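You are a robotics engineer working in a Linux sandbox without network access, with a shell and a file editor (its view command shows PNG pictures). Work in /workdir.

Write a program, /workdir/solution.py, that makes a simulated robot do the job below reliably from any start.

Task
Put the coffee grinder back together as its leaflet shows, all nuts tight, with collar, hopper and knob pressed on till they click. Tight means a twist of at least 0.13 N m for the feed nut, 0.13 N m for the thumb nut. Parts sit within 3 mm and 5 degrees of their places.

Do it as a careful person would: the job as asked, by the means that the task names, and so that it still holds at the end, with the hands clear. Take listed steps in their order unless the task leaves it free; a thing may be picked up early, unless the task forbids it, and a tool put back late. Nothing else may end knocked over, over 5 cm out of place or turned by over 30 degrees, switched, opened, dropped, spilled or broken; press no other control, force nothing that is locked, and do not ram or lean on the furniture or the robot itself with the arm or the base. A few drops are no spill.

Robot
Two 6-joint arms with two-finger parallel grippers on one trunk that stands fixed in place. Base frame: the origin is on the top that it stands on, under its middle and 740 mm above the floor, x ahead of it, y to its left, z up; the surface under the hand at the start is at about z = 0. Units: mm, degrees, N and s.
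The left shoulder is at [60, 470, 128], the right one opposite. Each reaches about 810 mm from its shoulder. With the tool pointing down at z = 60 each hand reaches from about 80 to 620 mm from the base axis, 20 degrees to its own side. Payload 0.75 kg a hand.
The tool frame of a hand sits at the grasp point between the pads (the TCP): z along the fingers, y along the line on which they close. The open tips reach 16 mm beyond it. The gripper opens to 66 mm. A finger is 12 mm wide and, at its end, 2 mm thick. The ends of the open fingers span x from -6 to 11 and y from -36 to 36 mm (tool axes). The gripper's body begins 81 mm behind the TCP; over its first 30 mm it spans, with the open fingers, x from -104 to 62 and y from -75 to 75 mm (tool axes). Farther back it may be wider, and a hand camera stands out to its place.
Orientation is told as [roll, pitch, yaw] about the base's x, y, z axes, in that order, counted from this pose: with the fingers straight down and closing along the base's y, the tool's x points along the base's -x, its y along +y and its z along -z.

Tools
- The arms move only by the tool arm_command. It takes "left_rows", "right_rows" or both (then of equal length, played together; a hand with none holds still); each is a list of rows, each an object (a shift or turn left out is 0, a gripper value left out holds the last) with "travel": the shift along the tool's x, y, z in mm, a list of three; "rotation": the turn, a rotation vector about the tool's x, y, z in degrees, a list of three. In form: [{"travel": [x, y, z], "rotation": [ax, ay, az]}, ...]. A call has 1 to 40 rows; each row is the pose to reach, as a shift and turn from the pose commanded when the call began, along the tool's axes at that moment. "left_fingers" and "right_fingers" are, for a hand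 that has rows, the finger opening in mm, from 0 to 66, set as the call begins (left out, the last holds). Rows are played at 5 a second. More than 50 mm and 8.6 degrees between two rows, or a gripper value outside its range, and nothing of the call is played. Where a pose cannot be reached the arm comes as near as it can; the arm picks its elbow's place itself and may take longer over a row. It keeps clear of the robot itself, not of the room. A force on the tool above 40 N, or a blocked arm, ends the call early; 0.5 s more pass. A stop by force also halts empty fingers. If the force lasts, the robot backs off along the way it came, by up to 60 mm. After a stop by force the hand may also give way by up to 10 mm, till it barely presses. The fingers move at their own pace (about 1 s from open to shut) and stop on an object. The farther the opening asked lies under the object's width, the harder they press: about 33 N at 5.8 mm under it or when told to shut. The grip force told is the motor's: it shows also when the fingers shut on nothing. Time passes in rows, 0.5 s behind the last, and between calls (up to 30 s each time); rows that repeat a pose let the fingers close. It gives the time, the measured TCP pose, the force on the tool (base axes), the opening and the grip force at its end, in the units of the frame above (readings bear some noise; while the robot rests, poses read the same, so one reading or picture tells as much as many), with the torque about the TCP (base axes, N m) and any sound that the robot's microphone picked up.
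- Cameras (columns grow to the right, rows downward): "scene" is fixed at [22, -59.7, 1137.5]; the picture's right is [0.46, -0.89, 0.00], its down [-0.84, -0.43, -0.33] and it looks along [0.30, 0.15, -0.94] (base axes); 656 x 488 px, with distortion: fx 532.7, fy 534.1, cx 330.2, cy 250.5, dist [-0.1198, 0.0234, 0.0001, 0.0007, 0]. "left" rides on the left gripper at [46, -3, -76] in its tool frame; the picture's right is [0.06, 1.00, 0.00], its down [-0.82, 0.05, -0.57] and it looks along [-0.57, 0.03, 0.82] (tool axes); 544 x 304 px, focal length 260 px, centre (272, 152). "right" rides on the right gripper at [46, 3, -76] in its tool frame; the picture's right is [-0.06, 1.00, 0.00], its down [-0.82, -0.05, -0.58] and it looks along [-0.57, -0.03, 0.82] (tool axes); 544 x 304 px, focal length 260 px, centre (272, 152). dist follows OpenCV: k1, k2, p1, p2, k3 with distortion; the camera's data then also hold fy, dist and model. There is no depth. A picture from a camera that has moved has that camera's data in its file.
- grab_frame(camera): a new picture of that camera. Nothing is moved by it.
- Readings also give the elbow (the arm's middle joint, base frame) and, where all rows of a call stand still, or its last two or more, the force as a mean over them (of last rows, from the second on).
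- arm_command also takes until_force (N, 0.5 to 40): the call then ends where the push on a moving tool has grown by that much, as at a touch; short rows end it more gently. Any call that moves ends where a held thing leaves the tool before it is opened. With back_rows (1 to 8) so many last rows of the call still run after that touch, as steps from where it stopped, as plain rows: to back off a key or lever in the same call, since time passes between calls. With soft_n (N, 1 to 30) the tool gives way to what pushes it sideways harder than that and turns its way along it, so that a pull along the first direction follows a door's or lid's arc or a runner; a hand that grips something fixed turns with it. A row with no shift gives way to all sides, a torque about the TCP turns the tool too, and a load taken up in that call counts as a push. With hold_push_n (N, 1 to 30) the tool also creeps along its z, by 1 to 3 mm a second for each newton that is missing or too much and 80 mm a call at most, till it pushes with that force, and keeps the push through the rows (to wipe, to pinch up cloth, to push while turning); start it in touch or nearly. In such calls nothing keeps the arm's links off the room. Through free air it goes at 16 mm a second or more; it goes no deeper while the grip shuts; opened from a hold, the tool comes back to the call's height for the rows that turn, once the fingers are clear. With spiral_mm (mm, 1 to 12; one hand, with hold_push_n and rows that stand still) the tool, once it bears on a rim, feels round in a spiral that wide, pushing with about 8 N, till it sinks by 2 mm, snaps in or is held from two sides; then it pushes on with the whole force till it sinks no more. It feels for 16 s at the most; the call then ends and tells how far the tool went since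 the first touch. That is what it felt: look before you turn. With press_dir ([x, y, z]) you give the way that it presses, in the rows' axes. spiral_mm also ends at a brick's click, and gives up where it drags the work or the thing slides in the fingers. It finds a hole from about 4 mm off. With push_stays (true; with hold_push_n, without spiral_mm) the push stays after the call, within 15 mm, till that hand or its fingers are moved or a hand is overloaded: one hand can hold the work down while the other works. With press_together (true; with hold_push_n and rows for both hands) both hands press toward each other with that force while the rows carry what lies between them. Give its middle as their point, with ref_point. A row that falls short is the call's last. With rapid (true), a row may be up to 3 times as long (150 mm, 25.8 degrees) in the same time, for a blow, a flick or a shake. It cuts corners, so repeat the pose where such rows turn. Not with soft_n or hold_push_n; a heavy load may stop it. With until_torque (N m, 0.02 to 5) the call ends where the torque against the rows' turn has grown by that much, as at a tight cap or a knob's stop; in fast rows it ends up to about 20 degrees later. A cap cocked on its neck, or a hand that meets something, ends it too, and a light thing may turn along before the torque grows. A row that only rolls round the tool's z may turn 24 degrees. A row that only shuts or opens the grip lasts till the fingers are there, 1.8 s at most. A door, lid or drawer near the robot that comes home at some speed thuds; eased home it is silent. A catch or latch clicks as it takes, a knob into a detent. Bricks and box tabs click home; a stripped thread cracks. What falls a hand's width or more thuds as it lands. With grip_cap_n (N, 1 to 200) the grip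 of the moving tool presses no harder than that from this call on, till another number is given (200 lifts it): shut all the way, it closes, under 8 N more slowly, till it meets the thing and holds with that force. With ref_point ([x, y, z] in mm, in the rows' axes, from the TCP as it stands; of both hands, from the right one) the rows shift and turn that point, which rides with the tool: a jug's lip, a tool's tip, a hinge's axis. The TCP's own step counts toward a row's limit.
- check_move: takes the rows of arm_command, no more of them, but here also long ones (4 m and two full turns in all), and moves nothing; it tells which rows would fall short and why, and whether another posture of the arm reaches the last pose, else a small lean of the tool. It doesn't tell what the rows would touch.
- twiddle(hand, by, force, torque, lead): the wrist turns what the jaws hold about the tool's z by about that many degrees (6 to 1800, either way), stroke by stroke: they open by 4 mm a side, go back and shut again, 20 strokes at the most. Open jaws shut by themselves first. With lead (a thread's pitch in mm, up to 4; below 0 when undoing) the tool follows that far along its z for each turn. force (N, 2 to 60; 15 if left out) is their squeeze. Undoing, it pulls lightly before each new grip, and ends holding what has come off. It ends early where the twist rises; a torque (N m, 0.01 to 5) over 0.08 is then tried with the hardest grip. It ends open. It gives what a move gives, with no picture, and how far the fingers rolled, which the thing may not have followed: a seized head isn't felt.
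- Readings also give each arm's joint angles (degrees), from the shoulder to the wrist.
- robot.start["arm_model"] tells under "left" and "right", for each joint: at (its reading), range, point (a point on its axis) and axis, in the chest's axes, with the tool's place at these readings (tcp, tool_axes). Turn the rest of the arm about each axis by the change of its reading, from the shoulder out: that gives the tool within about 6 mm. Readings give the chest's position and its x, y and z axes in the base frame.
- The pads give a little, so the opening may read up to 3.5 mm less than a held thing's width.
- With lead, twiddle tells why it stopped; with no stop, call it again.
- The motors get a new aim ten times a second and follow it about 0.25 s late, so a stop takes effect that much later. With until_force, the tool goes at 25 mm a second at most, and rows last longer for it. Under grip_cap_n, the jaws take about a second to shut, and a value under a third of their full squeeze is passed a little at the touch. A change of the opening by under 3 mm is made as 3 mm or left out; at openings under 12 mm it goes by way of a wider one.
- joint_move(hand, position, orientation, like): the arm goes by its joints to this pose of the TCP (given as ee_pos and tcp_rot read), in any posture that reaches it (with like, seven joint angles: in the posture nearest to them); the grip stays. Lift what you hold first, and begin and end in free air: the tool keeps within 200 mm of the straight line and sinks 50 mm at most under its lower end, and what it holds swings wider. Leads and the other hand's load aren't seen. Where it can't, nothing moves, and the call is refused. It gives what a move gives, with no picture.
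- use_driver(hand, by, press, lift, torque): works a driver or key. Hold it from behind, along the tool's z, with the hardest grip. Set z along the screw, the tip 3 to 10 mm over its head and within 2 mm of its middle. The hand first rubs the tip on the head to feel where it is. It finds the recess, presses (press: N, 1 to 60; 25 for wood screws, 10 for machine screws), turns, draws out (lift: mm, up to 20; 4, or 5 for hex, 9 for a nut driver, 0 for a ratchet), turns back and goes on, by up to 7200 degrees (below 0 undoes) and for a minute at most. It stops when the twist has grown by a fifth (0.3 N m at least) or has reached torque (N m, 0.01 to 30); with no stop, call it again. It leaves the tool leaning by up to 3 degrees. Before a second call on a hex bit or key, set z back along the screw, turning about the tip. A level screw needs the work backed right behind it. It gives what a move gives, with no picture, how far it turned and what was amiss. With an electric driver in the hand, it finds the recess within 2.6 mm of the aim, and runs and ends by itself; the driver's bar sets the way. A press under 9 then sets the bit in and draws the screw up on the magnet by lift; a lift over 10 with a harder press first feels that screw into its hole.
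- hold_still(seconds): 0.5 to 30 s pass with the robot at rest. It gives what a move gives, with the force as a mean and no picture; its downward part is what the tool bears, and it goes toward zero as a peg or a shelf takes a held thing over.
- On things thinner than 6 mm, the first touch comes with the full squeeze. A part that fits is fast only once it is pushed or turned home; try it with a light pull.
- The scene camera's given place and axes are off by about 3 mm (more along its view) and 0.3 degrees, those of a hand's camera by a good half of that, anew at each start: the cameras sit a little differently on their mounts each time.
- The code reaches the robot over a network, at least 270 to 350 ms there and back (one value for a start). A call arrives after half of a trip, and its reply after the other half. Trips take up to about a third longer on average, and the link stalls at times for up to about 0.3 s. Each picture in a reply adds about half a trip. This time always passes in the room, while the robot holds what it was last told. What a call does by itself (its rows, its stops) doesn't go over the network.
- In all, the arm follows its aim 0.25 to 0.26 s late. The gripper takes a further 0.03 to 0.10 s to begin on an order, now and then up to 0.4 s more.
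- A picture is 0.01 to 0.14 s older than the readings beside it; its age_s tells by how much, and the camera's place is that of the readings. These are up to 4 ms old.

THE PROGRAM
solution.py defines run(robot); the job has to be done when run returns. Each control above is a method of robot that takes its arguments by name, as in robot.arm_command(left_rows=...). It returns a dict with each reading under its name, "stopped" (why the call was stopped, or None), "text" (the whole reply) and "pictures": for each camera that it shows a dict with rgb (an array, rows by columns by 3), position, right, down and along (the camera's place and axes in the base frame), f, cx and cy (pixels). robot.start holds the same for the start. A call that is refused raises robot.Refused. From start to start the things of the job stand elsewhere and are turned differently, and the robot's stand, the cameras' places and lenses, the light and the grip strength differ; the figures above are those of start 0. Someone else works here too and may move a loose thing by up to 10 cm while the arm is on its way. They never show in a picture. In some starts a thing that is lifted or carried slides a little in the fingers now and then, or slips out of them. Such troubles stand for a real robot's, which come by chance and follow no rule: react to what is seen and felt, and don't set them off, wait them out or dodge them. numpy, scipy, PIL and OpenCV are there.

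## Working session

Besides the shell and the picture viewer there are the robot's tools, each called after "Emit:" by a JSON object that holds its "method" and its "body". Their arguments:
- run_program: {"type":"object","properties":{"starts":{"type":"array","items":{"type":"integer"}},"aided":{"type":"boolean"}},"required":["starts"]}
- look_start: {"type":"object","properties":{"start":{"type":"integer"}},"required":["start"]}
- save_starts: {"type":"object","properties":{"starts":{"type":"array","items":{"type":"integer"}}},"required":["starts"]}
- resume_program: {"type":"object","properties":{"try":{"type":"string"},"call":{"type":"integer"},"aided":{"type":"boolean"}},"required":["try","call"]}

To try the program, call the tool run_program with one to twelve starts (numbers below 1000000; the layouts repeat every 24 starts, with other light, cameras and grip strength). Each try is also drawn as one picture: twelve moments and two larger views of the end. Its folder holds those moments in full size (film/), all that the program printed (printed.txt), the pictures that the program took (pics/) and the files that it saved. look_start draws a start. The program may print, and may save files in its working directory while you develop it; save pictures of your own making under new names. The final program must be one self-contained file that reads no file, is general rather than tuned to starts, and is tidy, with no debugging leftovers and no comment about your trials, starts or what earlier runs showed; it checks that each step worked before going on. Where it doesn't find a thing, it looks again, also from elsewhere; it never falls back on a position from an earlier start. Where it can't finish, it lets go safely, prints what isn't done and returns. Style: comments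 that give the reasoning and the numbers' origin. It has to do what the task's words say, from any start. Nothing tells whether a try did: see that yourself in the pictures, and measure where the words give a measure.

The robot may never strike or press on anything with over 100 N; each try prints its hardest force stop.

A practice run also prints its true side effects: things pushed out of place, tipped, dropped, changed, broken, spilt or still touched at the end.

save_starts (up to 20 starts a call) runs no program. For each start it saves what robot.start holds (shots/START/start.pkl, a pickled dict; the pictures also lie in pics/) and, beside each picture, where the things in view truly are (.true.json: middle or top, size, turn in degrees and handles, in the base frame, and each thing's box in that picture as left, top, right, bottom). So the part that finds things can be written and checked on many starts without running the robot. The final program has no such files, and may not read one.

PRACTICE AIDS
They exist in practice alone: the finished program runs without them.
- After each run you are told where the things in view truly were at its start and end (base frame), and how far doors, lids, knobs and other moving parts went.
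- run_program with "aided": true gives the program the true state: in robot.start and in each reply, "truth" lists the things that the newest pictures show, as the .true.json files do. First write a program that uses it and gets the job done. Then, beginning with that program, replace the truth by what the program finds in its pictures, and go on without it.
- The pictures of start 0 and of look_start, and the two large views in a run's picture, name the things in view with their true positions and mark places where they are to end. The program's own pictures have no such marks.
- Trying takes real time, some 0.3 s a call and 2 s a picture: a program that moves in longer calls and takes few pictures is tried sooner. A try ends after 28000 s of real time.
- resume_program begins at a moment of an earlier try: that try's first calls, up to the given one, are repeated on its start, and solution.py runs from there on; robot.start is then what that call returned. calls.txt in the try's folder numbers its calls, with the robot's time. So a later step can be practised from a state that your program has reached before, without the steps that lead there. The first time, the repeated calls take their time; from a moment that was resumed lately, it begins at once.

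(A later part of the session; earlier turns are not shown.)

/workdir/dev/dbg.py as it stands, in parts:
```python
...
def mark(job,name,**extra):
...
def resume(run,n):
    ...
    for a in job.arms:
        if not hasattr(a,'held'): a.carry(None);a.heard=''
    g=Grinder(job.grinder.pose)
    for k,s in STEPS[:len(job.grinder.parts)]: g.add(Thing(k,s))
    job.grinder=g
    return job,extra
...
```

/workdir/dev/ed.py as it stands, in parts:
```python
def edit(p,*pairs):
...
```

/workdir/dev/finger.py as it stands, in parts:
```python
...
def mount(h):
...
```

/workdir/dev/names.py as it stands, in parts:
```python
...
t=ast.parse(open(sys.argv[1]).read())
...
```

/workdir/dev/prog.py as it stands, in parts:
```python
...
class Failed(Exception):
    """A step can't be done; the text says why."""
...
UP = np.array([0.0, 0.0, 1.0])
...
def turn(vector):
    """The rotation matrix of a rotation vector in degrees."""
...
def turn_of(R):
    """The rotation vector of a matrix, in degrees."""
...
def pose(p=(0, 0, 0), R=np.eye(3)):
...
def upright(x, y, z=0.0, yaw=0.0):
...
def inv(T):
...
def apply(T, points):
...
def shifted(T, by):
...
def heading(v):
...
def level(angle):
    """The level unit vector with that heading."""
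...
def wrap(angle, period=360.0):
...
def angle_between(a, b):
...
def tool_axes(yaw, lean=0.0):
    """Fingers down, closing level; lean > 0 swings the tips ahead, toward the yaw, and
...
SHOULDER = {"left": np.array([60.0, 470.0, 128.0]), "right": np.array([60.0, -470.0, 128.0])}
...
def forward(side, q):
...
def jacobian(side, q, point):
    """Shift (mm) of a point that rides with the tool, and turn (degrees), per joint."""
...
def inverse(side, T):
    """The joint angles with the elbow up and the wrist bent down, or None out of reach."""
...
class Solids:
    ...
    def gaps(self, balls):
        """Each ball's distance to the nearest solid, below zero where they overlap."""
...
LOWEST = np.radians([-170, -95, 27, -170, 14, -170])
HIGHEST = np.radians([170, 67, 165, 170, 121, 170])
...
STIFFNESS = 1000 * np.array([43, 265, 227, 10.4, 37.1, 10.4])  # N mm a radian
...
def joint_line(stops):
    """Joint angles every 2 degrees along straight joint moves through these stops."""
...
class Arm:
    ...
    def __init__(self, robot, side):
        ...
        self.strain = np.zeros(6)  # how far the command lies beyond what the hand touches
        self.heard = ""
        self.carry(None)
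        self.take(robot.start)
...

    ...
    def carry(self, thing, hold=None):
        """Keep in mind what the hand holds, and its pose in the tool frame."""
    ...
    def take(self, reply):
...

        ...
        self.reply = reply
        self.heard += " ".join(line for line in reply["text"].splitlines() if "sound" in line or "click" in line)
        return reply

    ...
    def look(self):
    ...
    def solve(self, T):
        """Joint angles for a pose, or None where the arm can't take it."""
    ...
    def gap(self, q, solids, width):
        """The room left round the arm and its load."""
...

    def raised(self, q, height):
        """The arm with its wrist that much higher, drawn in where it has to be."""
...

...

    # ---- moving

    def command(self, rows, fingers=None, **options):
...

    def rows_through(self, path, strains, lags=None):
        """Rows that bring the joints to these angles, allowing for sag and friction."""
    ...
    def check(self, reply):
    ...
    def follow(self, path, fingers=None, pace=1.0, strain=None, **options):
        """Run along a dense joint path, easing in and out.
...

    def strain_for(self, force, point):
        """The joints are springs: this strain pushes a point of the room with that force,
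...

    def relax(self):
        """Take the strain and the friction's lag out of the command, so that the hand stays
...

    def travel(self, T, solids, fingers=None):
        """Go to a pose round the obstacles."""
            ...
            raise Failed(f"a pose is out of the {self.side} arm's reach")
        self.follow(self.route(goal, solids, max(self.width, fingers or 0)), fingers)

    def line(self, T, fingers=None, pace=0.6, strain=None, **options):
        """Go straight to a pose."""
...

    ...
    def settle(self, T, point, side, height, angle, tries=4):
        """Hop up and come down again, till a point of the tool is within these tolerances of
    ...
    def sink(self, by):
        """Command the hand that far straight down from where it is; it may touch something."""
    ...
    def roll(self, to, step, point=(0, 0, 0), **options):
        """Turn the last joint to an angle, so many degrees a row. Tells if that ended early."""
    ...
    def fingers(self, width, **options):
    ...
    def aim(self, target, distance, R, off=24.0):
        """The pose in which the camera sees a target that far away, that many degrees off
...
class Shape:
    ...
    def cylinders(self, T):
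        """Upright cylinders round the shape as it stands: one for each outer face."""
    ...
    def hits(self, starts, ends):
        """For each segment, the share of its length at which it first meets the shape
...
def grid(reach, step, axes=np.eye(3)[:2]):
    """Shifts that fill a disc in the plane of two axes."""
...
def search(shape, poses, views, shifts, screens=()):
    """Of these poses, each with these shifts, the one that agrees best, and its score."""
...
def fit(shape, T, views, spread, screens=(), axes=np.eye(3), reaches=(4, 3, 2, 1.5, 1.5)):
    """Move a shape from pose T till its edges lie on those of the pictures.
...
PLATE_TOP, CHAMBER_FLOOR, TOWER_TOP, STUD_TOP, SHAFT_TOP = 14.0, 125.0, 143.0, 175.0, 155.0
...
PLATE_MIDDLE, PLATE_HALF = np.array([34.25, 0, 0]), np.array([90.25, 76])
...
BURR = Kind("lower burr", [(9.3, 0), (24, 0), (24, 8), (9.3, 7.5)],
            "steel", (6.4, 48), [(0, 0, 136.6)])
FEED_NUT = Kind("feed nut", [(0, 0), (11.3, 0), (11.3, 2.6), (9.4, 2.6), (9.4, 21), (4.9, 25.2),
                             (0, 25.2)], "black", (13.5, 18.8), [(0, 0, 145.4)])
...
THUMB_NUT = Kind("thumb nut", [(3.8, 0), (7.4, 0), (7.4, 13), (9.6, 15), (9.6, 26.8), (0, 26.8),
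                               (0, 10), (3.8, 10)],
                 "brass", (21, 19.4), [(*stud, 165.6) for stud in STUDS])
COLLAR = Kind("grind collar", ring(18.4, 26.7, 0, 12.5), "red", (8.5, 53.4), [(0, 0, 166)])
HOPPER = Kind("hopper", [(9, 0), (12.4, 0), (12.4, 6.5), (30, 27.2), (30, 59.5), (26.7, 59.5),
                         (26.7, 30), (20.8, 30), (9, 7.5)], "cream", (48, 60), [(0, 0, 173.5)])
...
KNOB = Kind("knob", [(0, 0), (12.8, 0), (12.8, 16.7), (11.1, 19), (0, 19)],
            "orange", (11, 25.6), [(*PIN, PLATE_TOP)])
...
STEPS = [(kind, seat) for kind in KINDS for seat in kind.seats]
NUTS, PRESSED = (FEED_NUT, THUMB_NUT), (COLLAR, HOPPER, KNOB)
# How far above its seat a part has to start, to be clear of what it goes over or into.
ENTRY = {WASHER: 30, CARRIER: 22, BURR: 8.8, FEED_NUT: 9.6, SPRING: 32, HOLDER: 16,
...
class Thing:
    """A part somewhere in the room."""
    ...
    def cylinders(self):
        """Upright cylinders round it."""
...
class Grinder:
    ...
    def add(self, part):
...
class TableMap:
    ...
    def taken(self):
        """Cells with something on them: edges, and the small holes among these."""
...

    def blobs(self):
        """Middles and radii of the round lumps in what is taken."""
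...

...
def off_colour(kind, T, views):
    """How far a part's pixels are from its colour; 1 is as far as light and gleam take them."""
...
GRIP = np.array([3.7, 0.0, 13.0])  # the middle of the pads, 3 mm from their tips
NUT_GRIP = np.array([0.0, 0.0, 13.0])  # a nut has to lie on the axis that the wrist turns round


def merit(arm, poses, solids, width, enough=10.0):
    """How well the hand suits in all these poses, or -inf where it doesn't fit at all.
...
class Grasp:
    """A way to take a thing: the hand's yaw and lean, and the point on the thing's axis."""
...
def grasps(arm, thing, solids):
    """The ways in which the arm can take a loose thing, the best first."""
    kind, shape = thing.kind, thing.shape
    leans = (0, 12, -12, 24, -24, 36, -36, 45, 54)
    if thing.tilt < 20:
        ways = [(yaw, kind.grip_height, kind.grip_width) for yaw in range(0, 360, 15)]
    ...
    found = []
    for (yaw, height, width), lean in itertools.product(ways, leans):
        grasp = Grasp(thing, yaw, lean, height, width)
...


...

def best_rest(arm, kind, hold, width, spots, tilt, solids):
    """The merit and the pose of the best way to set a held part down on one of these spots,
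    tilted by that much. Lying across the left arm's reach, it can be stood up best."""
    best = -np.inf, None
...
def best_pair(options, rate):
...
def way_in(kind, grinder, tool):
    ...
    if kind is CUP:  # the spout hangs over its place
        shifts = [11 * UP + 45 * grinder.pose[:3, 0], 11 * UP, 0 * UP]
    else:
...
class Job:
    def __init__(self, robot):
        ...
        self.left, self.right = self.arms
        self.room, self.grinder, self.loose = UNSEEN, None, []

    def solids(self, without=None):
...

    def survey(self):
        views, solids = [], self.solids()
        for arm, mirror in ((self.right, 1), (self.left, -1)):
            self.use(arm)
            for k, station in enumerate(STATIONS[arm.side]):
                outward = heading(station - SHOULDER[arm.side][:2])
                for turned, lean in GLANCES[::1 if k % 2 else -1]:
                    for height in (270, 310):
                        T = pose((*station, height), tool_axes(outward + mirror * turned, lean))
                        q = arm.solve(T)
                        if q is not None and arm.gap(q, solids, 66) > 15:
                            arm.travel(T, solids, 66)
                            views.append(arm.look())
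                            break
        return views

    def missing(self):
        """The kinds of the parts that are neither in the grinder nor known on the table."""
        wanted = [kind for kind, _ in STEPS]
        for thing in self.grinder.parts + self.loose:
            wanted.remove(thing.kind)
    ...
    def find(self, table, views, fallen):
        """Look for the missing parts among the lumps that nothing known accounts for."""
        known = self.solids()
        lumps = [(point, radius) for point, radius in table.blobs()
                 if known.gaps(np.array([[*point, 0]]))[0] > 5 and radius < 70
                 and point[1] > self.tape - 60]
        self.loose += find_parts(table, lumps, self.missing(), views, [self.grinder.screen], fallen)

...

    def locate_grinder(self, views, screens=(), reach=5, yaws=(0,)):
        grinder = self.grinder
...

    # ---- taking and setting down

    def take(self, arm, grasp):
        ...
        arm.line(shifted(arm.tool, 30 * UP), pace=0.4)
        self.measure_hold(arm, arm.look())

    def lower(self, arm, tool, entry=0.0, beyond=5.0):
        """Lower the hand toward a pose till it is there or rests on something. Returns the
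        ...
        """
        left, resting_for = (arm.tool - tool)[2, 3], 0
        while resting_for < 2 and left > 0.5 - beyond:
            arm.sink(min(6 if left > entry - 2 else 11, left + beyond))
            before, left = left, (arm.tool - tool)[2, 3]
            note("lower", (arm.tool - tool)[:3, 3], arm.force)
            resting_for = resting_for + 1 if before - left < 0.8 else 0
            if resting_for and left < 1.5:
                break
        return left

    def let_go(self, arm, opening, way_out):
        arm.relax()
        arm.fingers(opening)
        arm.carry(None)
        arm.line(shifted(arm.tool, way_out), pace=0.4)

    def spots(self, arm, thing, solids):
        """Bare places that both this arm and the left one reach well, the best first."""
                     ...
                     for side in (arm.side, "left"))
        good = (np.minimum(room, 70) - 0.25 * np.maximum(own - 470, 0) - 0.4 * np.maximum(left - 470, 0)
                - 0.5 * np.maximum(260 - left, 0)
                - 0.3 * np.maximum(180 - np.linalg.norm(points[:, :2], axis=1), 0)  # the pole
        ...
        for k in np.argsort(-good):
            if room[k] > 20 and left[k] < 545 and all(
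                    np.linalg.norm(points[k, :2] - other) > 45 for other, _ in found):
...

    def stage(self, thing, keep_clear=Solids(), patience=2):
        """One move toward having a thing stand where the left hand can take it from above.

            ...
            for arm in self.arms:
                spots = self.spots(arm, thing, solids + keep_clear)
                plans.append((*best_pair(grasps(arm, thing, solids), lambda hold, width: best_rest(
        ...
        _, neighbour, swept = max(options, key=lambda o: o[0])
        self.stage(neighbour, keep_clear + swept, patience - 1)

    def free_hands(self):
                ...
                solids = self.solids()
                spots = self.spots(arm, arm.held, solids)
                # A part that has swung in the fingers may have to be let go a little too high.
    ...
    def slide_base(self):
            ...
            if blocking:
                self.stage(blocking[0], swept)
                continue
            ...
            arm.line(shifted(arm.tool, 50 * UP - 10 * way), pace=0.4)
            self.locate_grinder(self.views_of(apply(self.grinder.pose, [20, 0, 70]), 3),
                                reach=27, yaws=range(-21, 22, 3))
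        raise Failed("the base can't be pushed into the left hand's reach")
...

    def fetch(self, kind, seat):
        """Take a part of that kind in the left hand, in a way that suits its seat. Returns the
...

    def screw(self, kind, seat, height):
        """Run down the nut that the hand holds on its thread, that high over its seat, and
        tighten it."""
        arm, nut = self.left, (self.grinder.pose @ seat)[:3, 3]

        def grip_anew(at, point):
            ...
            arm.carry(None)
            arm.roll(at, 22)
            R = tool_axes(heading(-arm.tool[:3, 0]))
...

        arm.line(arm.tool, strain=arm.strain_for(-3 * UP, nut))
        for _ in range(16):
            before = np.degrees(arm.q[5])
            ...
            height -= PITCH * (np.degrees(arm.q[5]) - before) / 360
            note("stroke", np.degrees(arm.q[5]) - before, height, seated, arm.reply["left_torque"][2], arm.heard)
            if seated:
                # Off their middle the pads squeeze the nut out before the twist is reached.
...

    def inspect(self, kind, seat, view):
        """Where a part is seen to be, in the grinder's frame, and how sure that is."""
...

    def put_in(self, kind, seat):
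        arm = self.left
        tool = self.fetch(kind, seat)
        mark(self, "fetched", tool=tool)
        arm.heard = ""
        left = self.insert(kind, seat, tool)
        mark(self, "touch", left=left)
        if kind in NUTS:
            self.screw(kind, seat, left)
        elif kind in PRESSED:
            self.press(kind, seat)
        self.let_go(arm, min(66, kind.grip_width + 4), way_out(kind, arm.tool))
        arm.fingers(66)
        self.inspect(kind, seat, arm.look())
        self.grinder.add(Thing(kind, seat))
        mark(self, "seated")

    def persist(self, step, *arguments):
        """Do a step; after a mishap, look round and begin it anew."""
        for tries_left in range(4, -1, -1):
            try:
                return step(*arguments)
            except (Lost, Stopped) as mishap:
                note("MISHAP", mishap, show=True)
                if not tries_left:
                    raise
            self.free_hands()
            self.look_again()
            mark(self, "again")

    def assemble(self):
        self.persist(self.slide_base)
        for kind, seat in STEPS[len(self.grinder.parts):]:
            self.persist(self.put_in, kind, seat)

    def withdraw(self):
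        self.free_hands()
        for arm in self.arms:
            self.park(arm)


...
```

```bash
cd /workdir/dev && cp -r ../src /tmp/src_bak1 && python - <<'EOF'
from ed import edit
edit('src/d_arm.py',
'''        self.heard = ""
''','''        self.clicked = False
''',
'''        self.heard += " ".join(line for line in reply["text"].splitlines() if "sound" in line or "click" in line)
''','''        self.clicked |= any(line.startswith("heard") and ("snap" in line or "click" in line)
                            for line in reply["text"].splitlines())
''',
('    def raised(self, q, height):','    # ---- moving'),
'''    def way_up(self, q, height):
        """Joint angles every 50 mm or less on the way up, the arm drawn in where it has to be."""
        T, inward, stops = forward(self.side, q), -level(np.degrees(q[0])), [q]
        for up in np.linspace(0, height, 1 - height // -50)[1:]:
            for back in range(0, 301, 10):
                found = inverse(self.side, shifted(T, up * UP + back * inward))
                if found is not None and found[2] > min(q[2], np.radians(40)):
                    stops.append(np.clip(found, LOWEST, HIGHEST))
                    break
        return stops

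    def route(self, goal, solids, width):
        """A joint path with 25 mm of room, or as much as its two ends leave."""
        ends = [self.gap(q, solids, width) for q in (self.q, goal)]
        heights = (0, 20, 50, 100, 150, 220, 300)
        ups, downs = ({up: self.way_up(q, up) for up in heights} for q in (self.q, goal))
        best = -np.inf, None
        for swing, first, last in sorted(itertools.product((0, 20, -20, 40, -40), heights, heights),
                                         key=lambda way: 10 * abs(way[0]) + way[1] + way[2]):
            # Up, perhaps aside by the waist, over, and down again.
            aside = np.radians([swing, 0, 0, 0, 0, 0])
            path = joint_line(ups[first] + [ups[first][-1] + aside, downs[last][-1] + aside]
                              + downs[last][::-1])
            tips = np.array([forward(self.side, q)[:3, 3] for q in path])
            along = np.r_[0, np.cumsum(np.linalg.norm(np.diff(tips, axis=0), axis=1))]
            # The room asked for grows away from the ends, where the arm is fast.
            need = np.minimum(25, np.minimum(ends[0] - 2 + 0.15 * along,
                                             ends[1] - 2 + 0.15 * (along[-1] - along)))
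            worst = np.inf
            for q, room in zip(path, need):
                worst = min(worst, (self.gap(q, solids, width) - room) / max(room, 4))
                if worst <= best[0]:
                    break
            if worst >= 0:
                return path
            best = max(best, (worst, path), key=lambda b: b[0])
        if best[0] < -0.7:
            raise Failed(f"the {self.side} arm finds no free way")
        return best[1]

''',
('    def strain_for(self, force, point):','    def relax(self):'),
'''    def push(self, force, point):
        """Push a point of the room straight down with that force.

        The joints are springs, and each is strained by its own share of the force, on top of
        its friction. A command that merely lay deeper would tip the hand.
        """
        q = self.q
        strain = -force * jacobian(self.side, q + self.offset, point)[2] / STIFFNESS
        lag = np.sign(strain) * (np.abs(strain) > np.radians(0.2))
        strains = self.strain + np.outer([0.3, 0.6, 0.9, 1, 1], strain - self.strain)
        self.check(self.command(self.rows_through([q] * 5, strains, [lag] * 5)))
        self.strain = self.strain + q - self.q

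''',
('        self.follow(self.route(goal, solids, max(self.width, fingers or 0)), fingers)','    def line('),
'''        width = max(self.width, fingers or 0)
        path = self.route(goal, solids, width)
        # The fingers open only where there is room for it.
        roomy = next((k for k, q in enumerate(path) if self.gap(q, solids, width) > 6), 0)
        if width > self.width + 2 and 0 < roomy < len(path) - 1:
            self.follow(path[:roomy + 1])
            path = path[roomy:]
        self.follow(path, fingers)

''')
edit('src/f_parts.py',
"NUTS, PRESSED = (FEED_NUT, THUMB_NUT), (COLLAR, HOPPER, KNOB)\n",
"""NUTS = (FEED_NUT, THUMB_NUT)
# The parts that click, each with the opening at which the fingertips fit on its top.
PRESSED = {COLLAR: 43, HOPPER: 54.7, KNOB: 13}
""")
edit('src/h_plan.py',
'''NUT_GRIP = np.array([0.0, 0.0, 13.0])  # a nut has to lie on the axis that the wrist turns round
''','''NUT_GRIP = np.array([0.0, 0.0, 13.0])  # a nut has to lie on the axis that the wrist turns round
TIPS = np.array([3.7, 0.0, 16.5])
LEANS = (0, 12, -12, 24, -24, 36, -36, 45, 54)
''',
"    leans = (0, 12, -12, 24, -24, 36, -36, 45, 54)\n","",
"itertools.product(ways, leans)","itertools.product(ways, LEANS)",
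'''def best_rest(''','''def best_seating(arm, kind, grinder, seat, solids, hold, width):
    """The merit of a hold for putting a part in its seat, and the hand's pose there."""
    good, spun = best_spin(arm, grinder.pose @ seat, hold, range(0, 360, 10 if kind.round else 120),
                           functools.partial(way_in, kind, grinder), solids, min(66, width + 4))
    # A leaning hand aims less well, and beyond 24 degrees its camera looks over the seat.
    lean = np.degrees(np.arcsin(-hold[0, 2]))
    return good - 0.1 * abs(lean) - 0.2 * max(lean - 24, 0), None if spun is None else spun @ inv(hold)


def best_rest(''',
"across the left arm's reach, it can be stood up best","across the left arm's reach, it can be stood up best",
"shifts = [11 * UP + 45 * grinder.pose[:3, 0], 11 * UP, 0 * UP]","shifts = [11 * UP + 50 * grinder.pose[:3, 0], 11 * UP, 0 * UP]")
edit('src/g_find.py',
('    def blobs(self):','        peaks = '),
'''    def blobs(self, known):
        """Middles and radii of the round lumps in what is taken, outside the known solids."""
        cells = self.cells.reshape(-1, 3)
        free = known.gaps(np.column_stack([cells, np.full(len(cells), 6.0)])) > 0
        mask = self.taken() & free.reshape(self.busy.shape)
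        depth = cv2.GaussianBlur(cv2.distanceTransform(mask.astype(np.uint8), cv2.DIST_L2, 5), (0, 0), 1)
''')
edit('src/i_job.py',
('    def survey(self):','    def missing(self):'),
'''    def survey(self):
        """Pictures of the whole table; each round takes them from a little elsewhere."""
        views, solids = [], self.solids()
        aside = min(self.rounds, 1) * 25 * level(137 * self.rounds)
        self.rounds += 1
        for arm, mirror in ((self.right, 1), (self.left, -1)):
            self.use(arm)
            for k, station in enumerate(STATIONS[arm.side]):
                outward = heading(station - SHOULDER[arm.side][:2]) + 0.7 * aside[0]
                for turned, lean in GLANCES[::1 if k % 2 else -1]:
                    for height in (270, 310):
                        T = pose(aside + (*station, height), tool_axes(outward + mirror * turned, lean))
                        q = arm.solve(T)
                        if q is not None and arm.gap(q, solids, 66) > 15:
                            arm.travel(T, solids, 66)
                            views.append(arm.look())
                            break
        return views

''',
"        self.room, self.grinder, self.loose = UNSEEN, None, []\n",
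"        self.room, self.grinder, self.loose, self.rounds = UNSEEN, None, [], 0\n",
('        known = self.solids()\n        lumps','        self.loose += find_parts'),
'''        lumps = [(point, radius) for point, radius in table.blobs(self.solids())
                 if radius < 70 and point[1] > self.tape - 60]
''',
('    def locate_grinder(self','    # ---- taking and setting down'),
'''    def locate_grinder(self, views, screens=(), reach=14, swing=9):
        """Measure the grinder anew. It is taken to have been pushed aside, by up to that reach
        and swing, only where the pictures agree clearly better with that."""
        grinder = self.grinder
        middle = grinder.pose @ pose(PLATE_MIDDLE)
        T, score = search(grinder.shape, [grinder.pose], views, grid(5, 1), screens)
        pushed = search(grinder.shape, [middle @ upright(0, 0, 0, yaw) @ pose(-PLATE_MIDDLE)
                                        for yaw in np.linspace(-swing, swing, 13)],
                        views, grid(reach, reach / 9), screens)
        if pushed[1] > score + 0.1:
            T, score = pushed
        T, share, error = fit(grinder.shape, T, views, (2, 2, 0.5, 0, 0, 1), screens)
        note("grinder", score, share, T[:3, 3] - grinder.pose[:3, 3],
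             wrap(heading(T[:, 0]) - heading(grinder.pose[:, 0])), error[[0, 1, 2, 5]], pushed[1],
             view=views[0], items=[(grinder.shape, T)] + list(screens), screens=screens)
        if score < 0.25:
            raise Lost("the grinder is not where it was")
        grinder.pose = T

    def views_of(self, arm, point, count):
        """Pictures of a place at the grinder, from several sides."""
        solids, views, back = self.solids(), [], inv(self.grinder.pose)
        self.use(arm)
        outward = heading(point - SHOULDER[arm.side])
        for lean, turned in itertools.product((0, 15, -20, 30, 45), (0, 50, -50, 100, -100)):
            T = arm.aim(point, 200, tool_axes(outward + turned, lean))
            q, eye = arm.solve(T), apply(T, arm.mount[:3, 3])
            hidden = self.grinder.shape.hits(apply(back, eye), apply(back, [point]))[0] < 0.9
            if len(views) < count and q is not None and not hidden and arm.gap(q, solids, 66) > 15:
                arm.travel(T, solids, 66)
                views.append(arm.look())
        if not views:
            raise Lost("the hand can't get a look at the grinder")
        return views

    def measure_hold(self, arm, view):
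        """Where a part sits in the hand. The pads keep it in their middle plane, but it may
        slide along them, swing about the line between them and spin about its own axis."""
        kind, hold, axes = arm.held.kind, arm.hold, view.tool[:3, :3]
        pivot = apply(view.tool, GRIP)

        def poses(swings, spins):
            return [pose(pivot, turn(swing * axes[:, 1])) @ shifted(view.tool @ hold, -pivot)
                    @ upright(0, 0, 0, spin) for swing in swings for spin in spins]

        T, score = search(kind.shape, poses((0, -4, 4), [0]), [view],
                          np.outer(np.arange(-3, 3.1, 0.5), axes[:, 0]))
        slid = search(kind.shape, poses(range(-20, 21, 4), [0] if kind.round else range(-12, 13, 3)),
                      [view], grid(9, 1, axes.T[::2]) - 3 * UP)
        if slid[1] > score + 0.1:
            T, score = slid
        T, share, error = fit(kind.shape, T, [view], (2, 0.5, 1, 1, 3, 1.5), axes=axes)
        note("hold", kind.name, score, share, (inv(view.tool) @ T - hold)[:3, 3],
             turn_of((inv(view.tool) @ T)[:3, :3] @ hold[:3, :3].T), arm.width, slid[1], view=view, items=[(kind.shape, T)])
        if score > 0.22:
            arm.carry(arm.held, inv(view.tool) @ T)
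        return score > 0.22

    def shows(self, kind, seat, views):
        """Whether the pictures show such a part in its seat, or resting just over it."""
        grinder = self.grinder
        self.locate_grinder(views, [(kind.shape, grinder.pose @ seat)])
        poses = [grinder.pose @ shifted(seat, z * UP) for z in np.linspace(-1, kind.rest + 2, 4)]
        T, score = search(kind.shape, poses, views, grid(2, 0.5), [grinder.screen])
        T, share, _ = fit(kind.shape, T, views, (1, 1, 1, 1, 1, 1), [grinder.screen])
        note("inspect", kind.name, score, share, off_colour(kind, T, views), (inv(grinder.pose) @ T - seat)[:3, 3],
             angle_between(T[:3, 2], UP), view=views[0], items=[(kind.shape, T)], screens=[grinder.screen])
        # Parts in their seats score 0.33 and 0.47 at the least, empty seats 0.23 and 0.35 at most.
        return score > 0.27 and share > 0.39

''',
'''        self.measure_hold(arm, arm.look())

    def lower(''','''        if not self.measure_hold(arm, arm.look()):
            raise Lost(f"the {thing.kind.name} is not to be seen in the hand")

    def lower(''',
('        left, resting_for = ','    def let_go('),
'''        left, resting_for = (arm.tool - tool)[2, 3], 0
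        while resting_for < 2 and left > 0.5 - beyond:
            arm.sink(min(6 if left > entry - 3.5 else 11, left + beyond))
            before, left = left, (arm.tool - tool)[2, 3]
            note("lower", (arm.tool - tool)[:3, 3], arm.force)
            # On a rim the hand still creeps on, by a millimetre or so for each push.
            resting_for = resting_for + 1 if before - left < 1.4 else 0
            if resting_for and left < 1.5:
                break
        return left

''',
('    def spots(self','        good = (np.minimum'),
'''    def spots(self, arm, taker, thing, solids):
        """Bare places that both this arm and the taker reach well, the best first."""
        points = np.array([(x, y, 15, 0) for x in range(90, 480, 10) for y in range(-200, 560, 10)])
        room = np.minimum(solids.gaps(points), solids.gaps(points + [0, 0, thing.shape.height, 0]))
        room -= thing.shape.radius
        own, far = (np.linalg.norm(points[:, :2] - SHOULDER[each.side][:2], axis=1)
                    for each in (arm, taker))
''',
"0.4 * np.maximum(left - 470, 0)","0.4 * np.maximum(far - 470, 0)",
"np.maximum(260 - left, 0)","np.maximum(260 - far, 0)",
"left[k] < 545","far[k] < 545",
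'''    def stage(self, thing, keep_clear=Solids(), patience=2):
        """One move toward having a thing stand where the left hand can take it from above.''',
'''    def stage(self, thing, taker, keep_clear=Solids(), patience=2):
        """One move toward having a thing stand where the taker can take it from above.''',
"self.spots(arm, thing, solids + keep_clear)","self.spots(arm, taker, thing, solids + keep_clear)",
"self.stage(neighbour, keep_clear + swept, patience - 1)","self.stage(neighbour, self.left, keep_clear + swept, patience - 1)",
"self.spots(arm, arm.held, solids)","self.spots(arm, arm, arm.held, solids)",
"self.stage(blocking[0], swept)","self.stage(blocking[0], self.left, swept)",
'''            self.locate_grinder(self.views_of(apply(self.grinder.pose, [20, 0, 70]), 3),
                                reach=27, yaws=range(-21, 22, 3))''',
'''            self.locate_grinder(self.views_of(self.left, apply(self.grinder.pose, TOWER_TOP * UP), 3),
                                reach=27, swing=21)''',
('    def fetch(self, kind, seat):','    def screw('),
'''    def worker(self, kind, seat):
        """The arm that suits a seat best, its merit with the best of holds, and its pose there."""
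        solids, plans = self.room + self.grinder.solids(), []
        for arm, lean in itertools.product(self.arms, (0,) if kind in NUTS else LEANS):
            hold = Grasp(Thing(kind, seat), 0, lean, kind.grip_height, kind.grip_width).hold
            plans.append((arm, *best_seating(arm, kind, self.grinder, seat, solids, hold, kind.grip_width)))
        # Most parts lie on the left hand's side.
        best = max(plans, key=lambda p: p[1] + 3 * (p[0] is self.left))
        if best[2] is None:
            raise Failed(f"no hand can get at the {kind.name}'s place")
        return best

    def fetch(self, arm, kind, seat, ideal):
        """Take a part of that kind in a way that suits its seat about as well as the ideal one.
        Returns the hand's pose at the seat."""
        for moves in range(7):
            things = [thing for thing in self.loose if thing.kind is kind]
            if not things:
                raise Lost(f"no {kind.name} is to be seen")
            plans = [(-np.inf, None, None)]
            for thing in (thing for thing in things if thing.tilt < 20):
                solids = self.solids(thing)
                options = [g for g in grasps(arm, thing, solids) if not (kind in NUTS and g.lean)]
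                plans.append(best_pair(options, functools.partial(
                    best_seating, arm, kind, self.grinder, seat, solids)))
            good, grasp, tool = max(plans, key=lambda p: p[0])
            # A poorer hold is put up with only where moving the part about has not helped.
            if grasp and (good - grasp.merit > ideal - 4.5 or moves > 1):
                note("fetch", kind.name, arm.side, good - grasp.merit, ideal, grasp.yaw, grasp.lean, grasp.merit,
                     heading(-tool[:, 0]))
                self.take(arm, grasp)
                return tool
            self.stage(min(things, key=lambda t: (
                t.tilt > 20, np.linalg.norm(t.middle - SHOULDER[arm.side]))), arm)
        raise Failed(f"the {kind.name} can't be taken so that it can be put in")

    def sight(self, arm, seat, planned):
        """Measure the held part and the grinder in one picture, so that what the arm is off by
        cancels. Returns the hand's pose that seats the part."""
        view, kind = arm.look(), arm.held.kind
        seen = self.measure_hold(arm, view)
        self.locate_grinder([view], [(kind.shape, view.tool @ arm.hold)])
        tool = aligned(self.grinder.pose @ seat, arm.hold, planned, kind.round) @ inv(arm.hold)
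        if not seen or angle_between(tool[:3, 2], planned[:3, 2]) > 15:
            raise Lost(f"the {kind.name} has slipped too far in the fingers")
        return tool

    def insert(self, arm, seat, planned):
        """Lower the held part into its place; where it lands on a rim, try again a little aside.
        Returns how high over its seat it rests."""
        kind = arm.held.kind
        arm.travel(way_in(kind, self.grinder, planned)[0], self.solids())
        for aside in ASIDE:
            tool = shifted(self.sight(arm, seat, planned), aside)
            over = shifted(tool, (kind.entry + 4) * UP)
            arm.line(over, pace=0.4)
            arm.settle(over, arm.hold[:3, 3], 0.6, 2.0, 1.0, 6)
            note("over", (arm.tool - tool)[:3, 3], turn_of(arm.tool[:3, :3] @ tool[:3, :3].T))
            if kind is BURR:
                left = kind.rest + self.lower(arm, shifted(tool, kind.rest * UP), 0, 1)
            else:
                left = self.lower(arm, tool, kind.entry)
            note("rests", kind.name, left, arm.clicked)
            if left < kind.rest + 2.2:
                return left
            arm.line(shifted(over, 6 * UP), pace=0.4)
        raise Lost(f"the {kind.name} does not go into its place")

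    def bear_down(self, arm, point):
        """Push harder and harder, till there is a click, the hand sinks without one, or the
        force is near that which stops the arm."""
        force, spare, top = 4.0, 4.0, arm.tool[2, 3]
        while not arm.clicked and force < 30 and spare > 1 and top - arm.tool[2, 3] < 4.5:
            force += min(spare, 4)
            arm.push(force, point)
            spare = 37 - np.linalg.norm(arm.force)
            note("press", force, arm.tool[2, 3] - top, arm.force, arm.clicked)

    def press(self, arm, kind, seat):
        """Press the part in the hand home. Where it slides in the fingers before it clicks,
        their tips push on its top."""
        point, R = (self.grinder.pose @ seat)[:3, 3], arm.tool[:3, :3]
        if not getattr(self, "tips_only", 0):
            self.bear_down(arm, point)
        if arm.clicked:
            return
        on_top = pose(point + (kind.rest + kind.shape.height) * UP - R @ TIPS, R)
        over = shifted(on_top, 7 * UP)
        self.let_go(arm, min(66, kind.grip_width + 4), (over - arm.tool)[2, 3] * UP + 3 * UP)
        arm.fingers(PRESSED[kind])
        arm.settle(over, TIPS, 0.6, 2.0, 1.0, 6)
        self.lower(arm, on_top, beyond=3)
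        self.bear_down(arm, point)
        arm.line(shifted(on_top, 10 * UP), pace=0.4)
        if not arm.clicked:
            raise Failed(f"the {kind.name} does not click")

''',
"    def screw(self, kind, seat, height):","    def screw(self, arm, kind, seat, height):",
"arm, nut = self.left, (self.grinder.pose @ seat)[:3, 3]","nut = (self.grinder.pose @ seat)[:3, 3]",
'''            arm.carry(None)
            arm.roll(at, 22)''','''            arm.roll(at, 22)''',
"        arm.line(arm.tool, strain=arm.strain_for(-3 * UP, nut))\n","        arm.push(2, nut)\n",
'''arm.reply["left_torque"][2], arm.heard)
            if seated''','''arm.reply["left_torque"][2])
            if seated''',
'''arm.reply["left_torque"][2], arm.heard)
                if stopped''','''arm.reply["left_torque"][2])
                if stopped''',
('    def inspect(self','    def persist('),
'''    def put_in(self, kind, seat):
        """One step of the leaflet."""
        arm, ideal, tool = self.worker(kind, seat)
        opening = min(66, kind.grip_width + 4)

        def shows_from_afar():
            middle = apply(self.grinder.pose @ seat, [0, 0, kind.shape.height])
            return self.shows(kind, seat, self.views_of(arm, middle, 3))

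        swept = shadow(way_in(kind, self.grinder, tool), opening)
        for thing in self.in_the_way(swept):
            self.stage(thing, arm, swept)
        before = self.grinder.pose
        if kind in self.missing() and shows_from_afar():
            # It has fallen into its place, or was left there at a mishap.
            height = kind.rest / 2
            if kind not in (*NUTS, *PRESSED):
                return self.grinder.add(Thing(kind, seat))
            tool = shifted(self.grinder.pose @ inv(before) @ tool, height * UP)
            arm.travel(shifted(tool, 30 * UP), self.solids(), opening + 4)
            arm.line(shifted(tool, 5 * UP), pace=0.3)
            arm.settle(tool, GRIP, 0.8, 1.5, 1.5)
            arm.fingers(0)
        else:
            tool = self.fetch(arm, kind, seat, ideal)
            mark(self, "fetched", tool=tool)
            arm.clicked = False
            height = self.insert(arm, seat, tool)
            arm.carry(None)  # whatever befalls now, the part stays where it is
        mark(self, "touch", left=height)
        if kind in NUTS:
            self.screw(arm, kind, seat, height)
        elif kind in PRESSED:
            self.press(arm, kind, seat)
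        self.let_go(arm, opening, way_out(kind, arm.tool))
        solids = self.solids() + Solids(kind.shape.cylinders(self.grinder.pose @ seat))
        arm.fingers(next((width for width in (66, 54, 42) if arm.gap(arm.q, solids, width) > 6), opening))
        if not (self.shows(kind, seat, [arm.look()]) or shows_from_afar()):
            raise Lost(f"the {kind.name} is not to be seen in its place")
        self.grinder.add(Thing(kind, seat))
        mark(self, "seated")

''')
edit('dev/dbg.py',"        if not hasattr(a,'held'): a.carry(None);a.heard=''\n","        if not hasattr(a,'clicked'): a.clicked=False\n    if not hasattr(job,'rounds'): job.rounds=1\n",
"    for k,s in STEPS[:len(job.grinder.parts)]: g.add(Thing(k,s))\n",
"    for p in job.grinder.parts: g.add(Thing(p.kind,min(p.kind.seats,key=lambda s:np.abs(s-p.pose).sum())))\n")
EOF
python build.py && python names.py prog.py; grep -n "blobs" *.py ../src/*.py
```

```text
undefined set() {'CELL'}
unused set()
prog.py:1193:    def blobs(self, known):
prog.py:1612:        lumps = [(point, radius) for point, radius in table.blobs(self.solids())
t_det.py:15:    L=[(p,r) for p,r in M.blobs() if S.gaps(np.array([[*p,0]]))[0]>5 and p[1]>tape-60]
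../src/g_find.py:115:    def blobs(self, known):
../src/i_job.py:83:        lumps = [(point, radius) for point, radius in table.blobs(self.solids())
```

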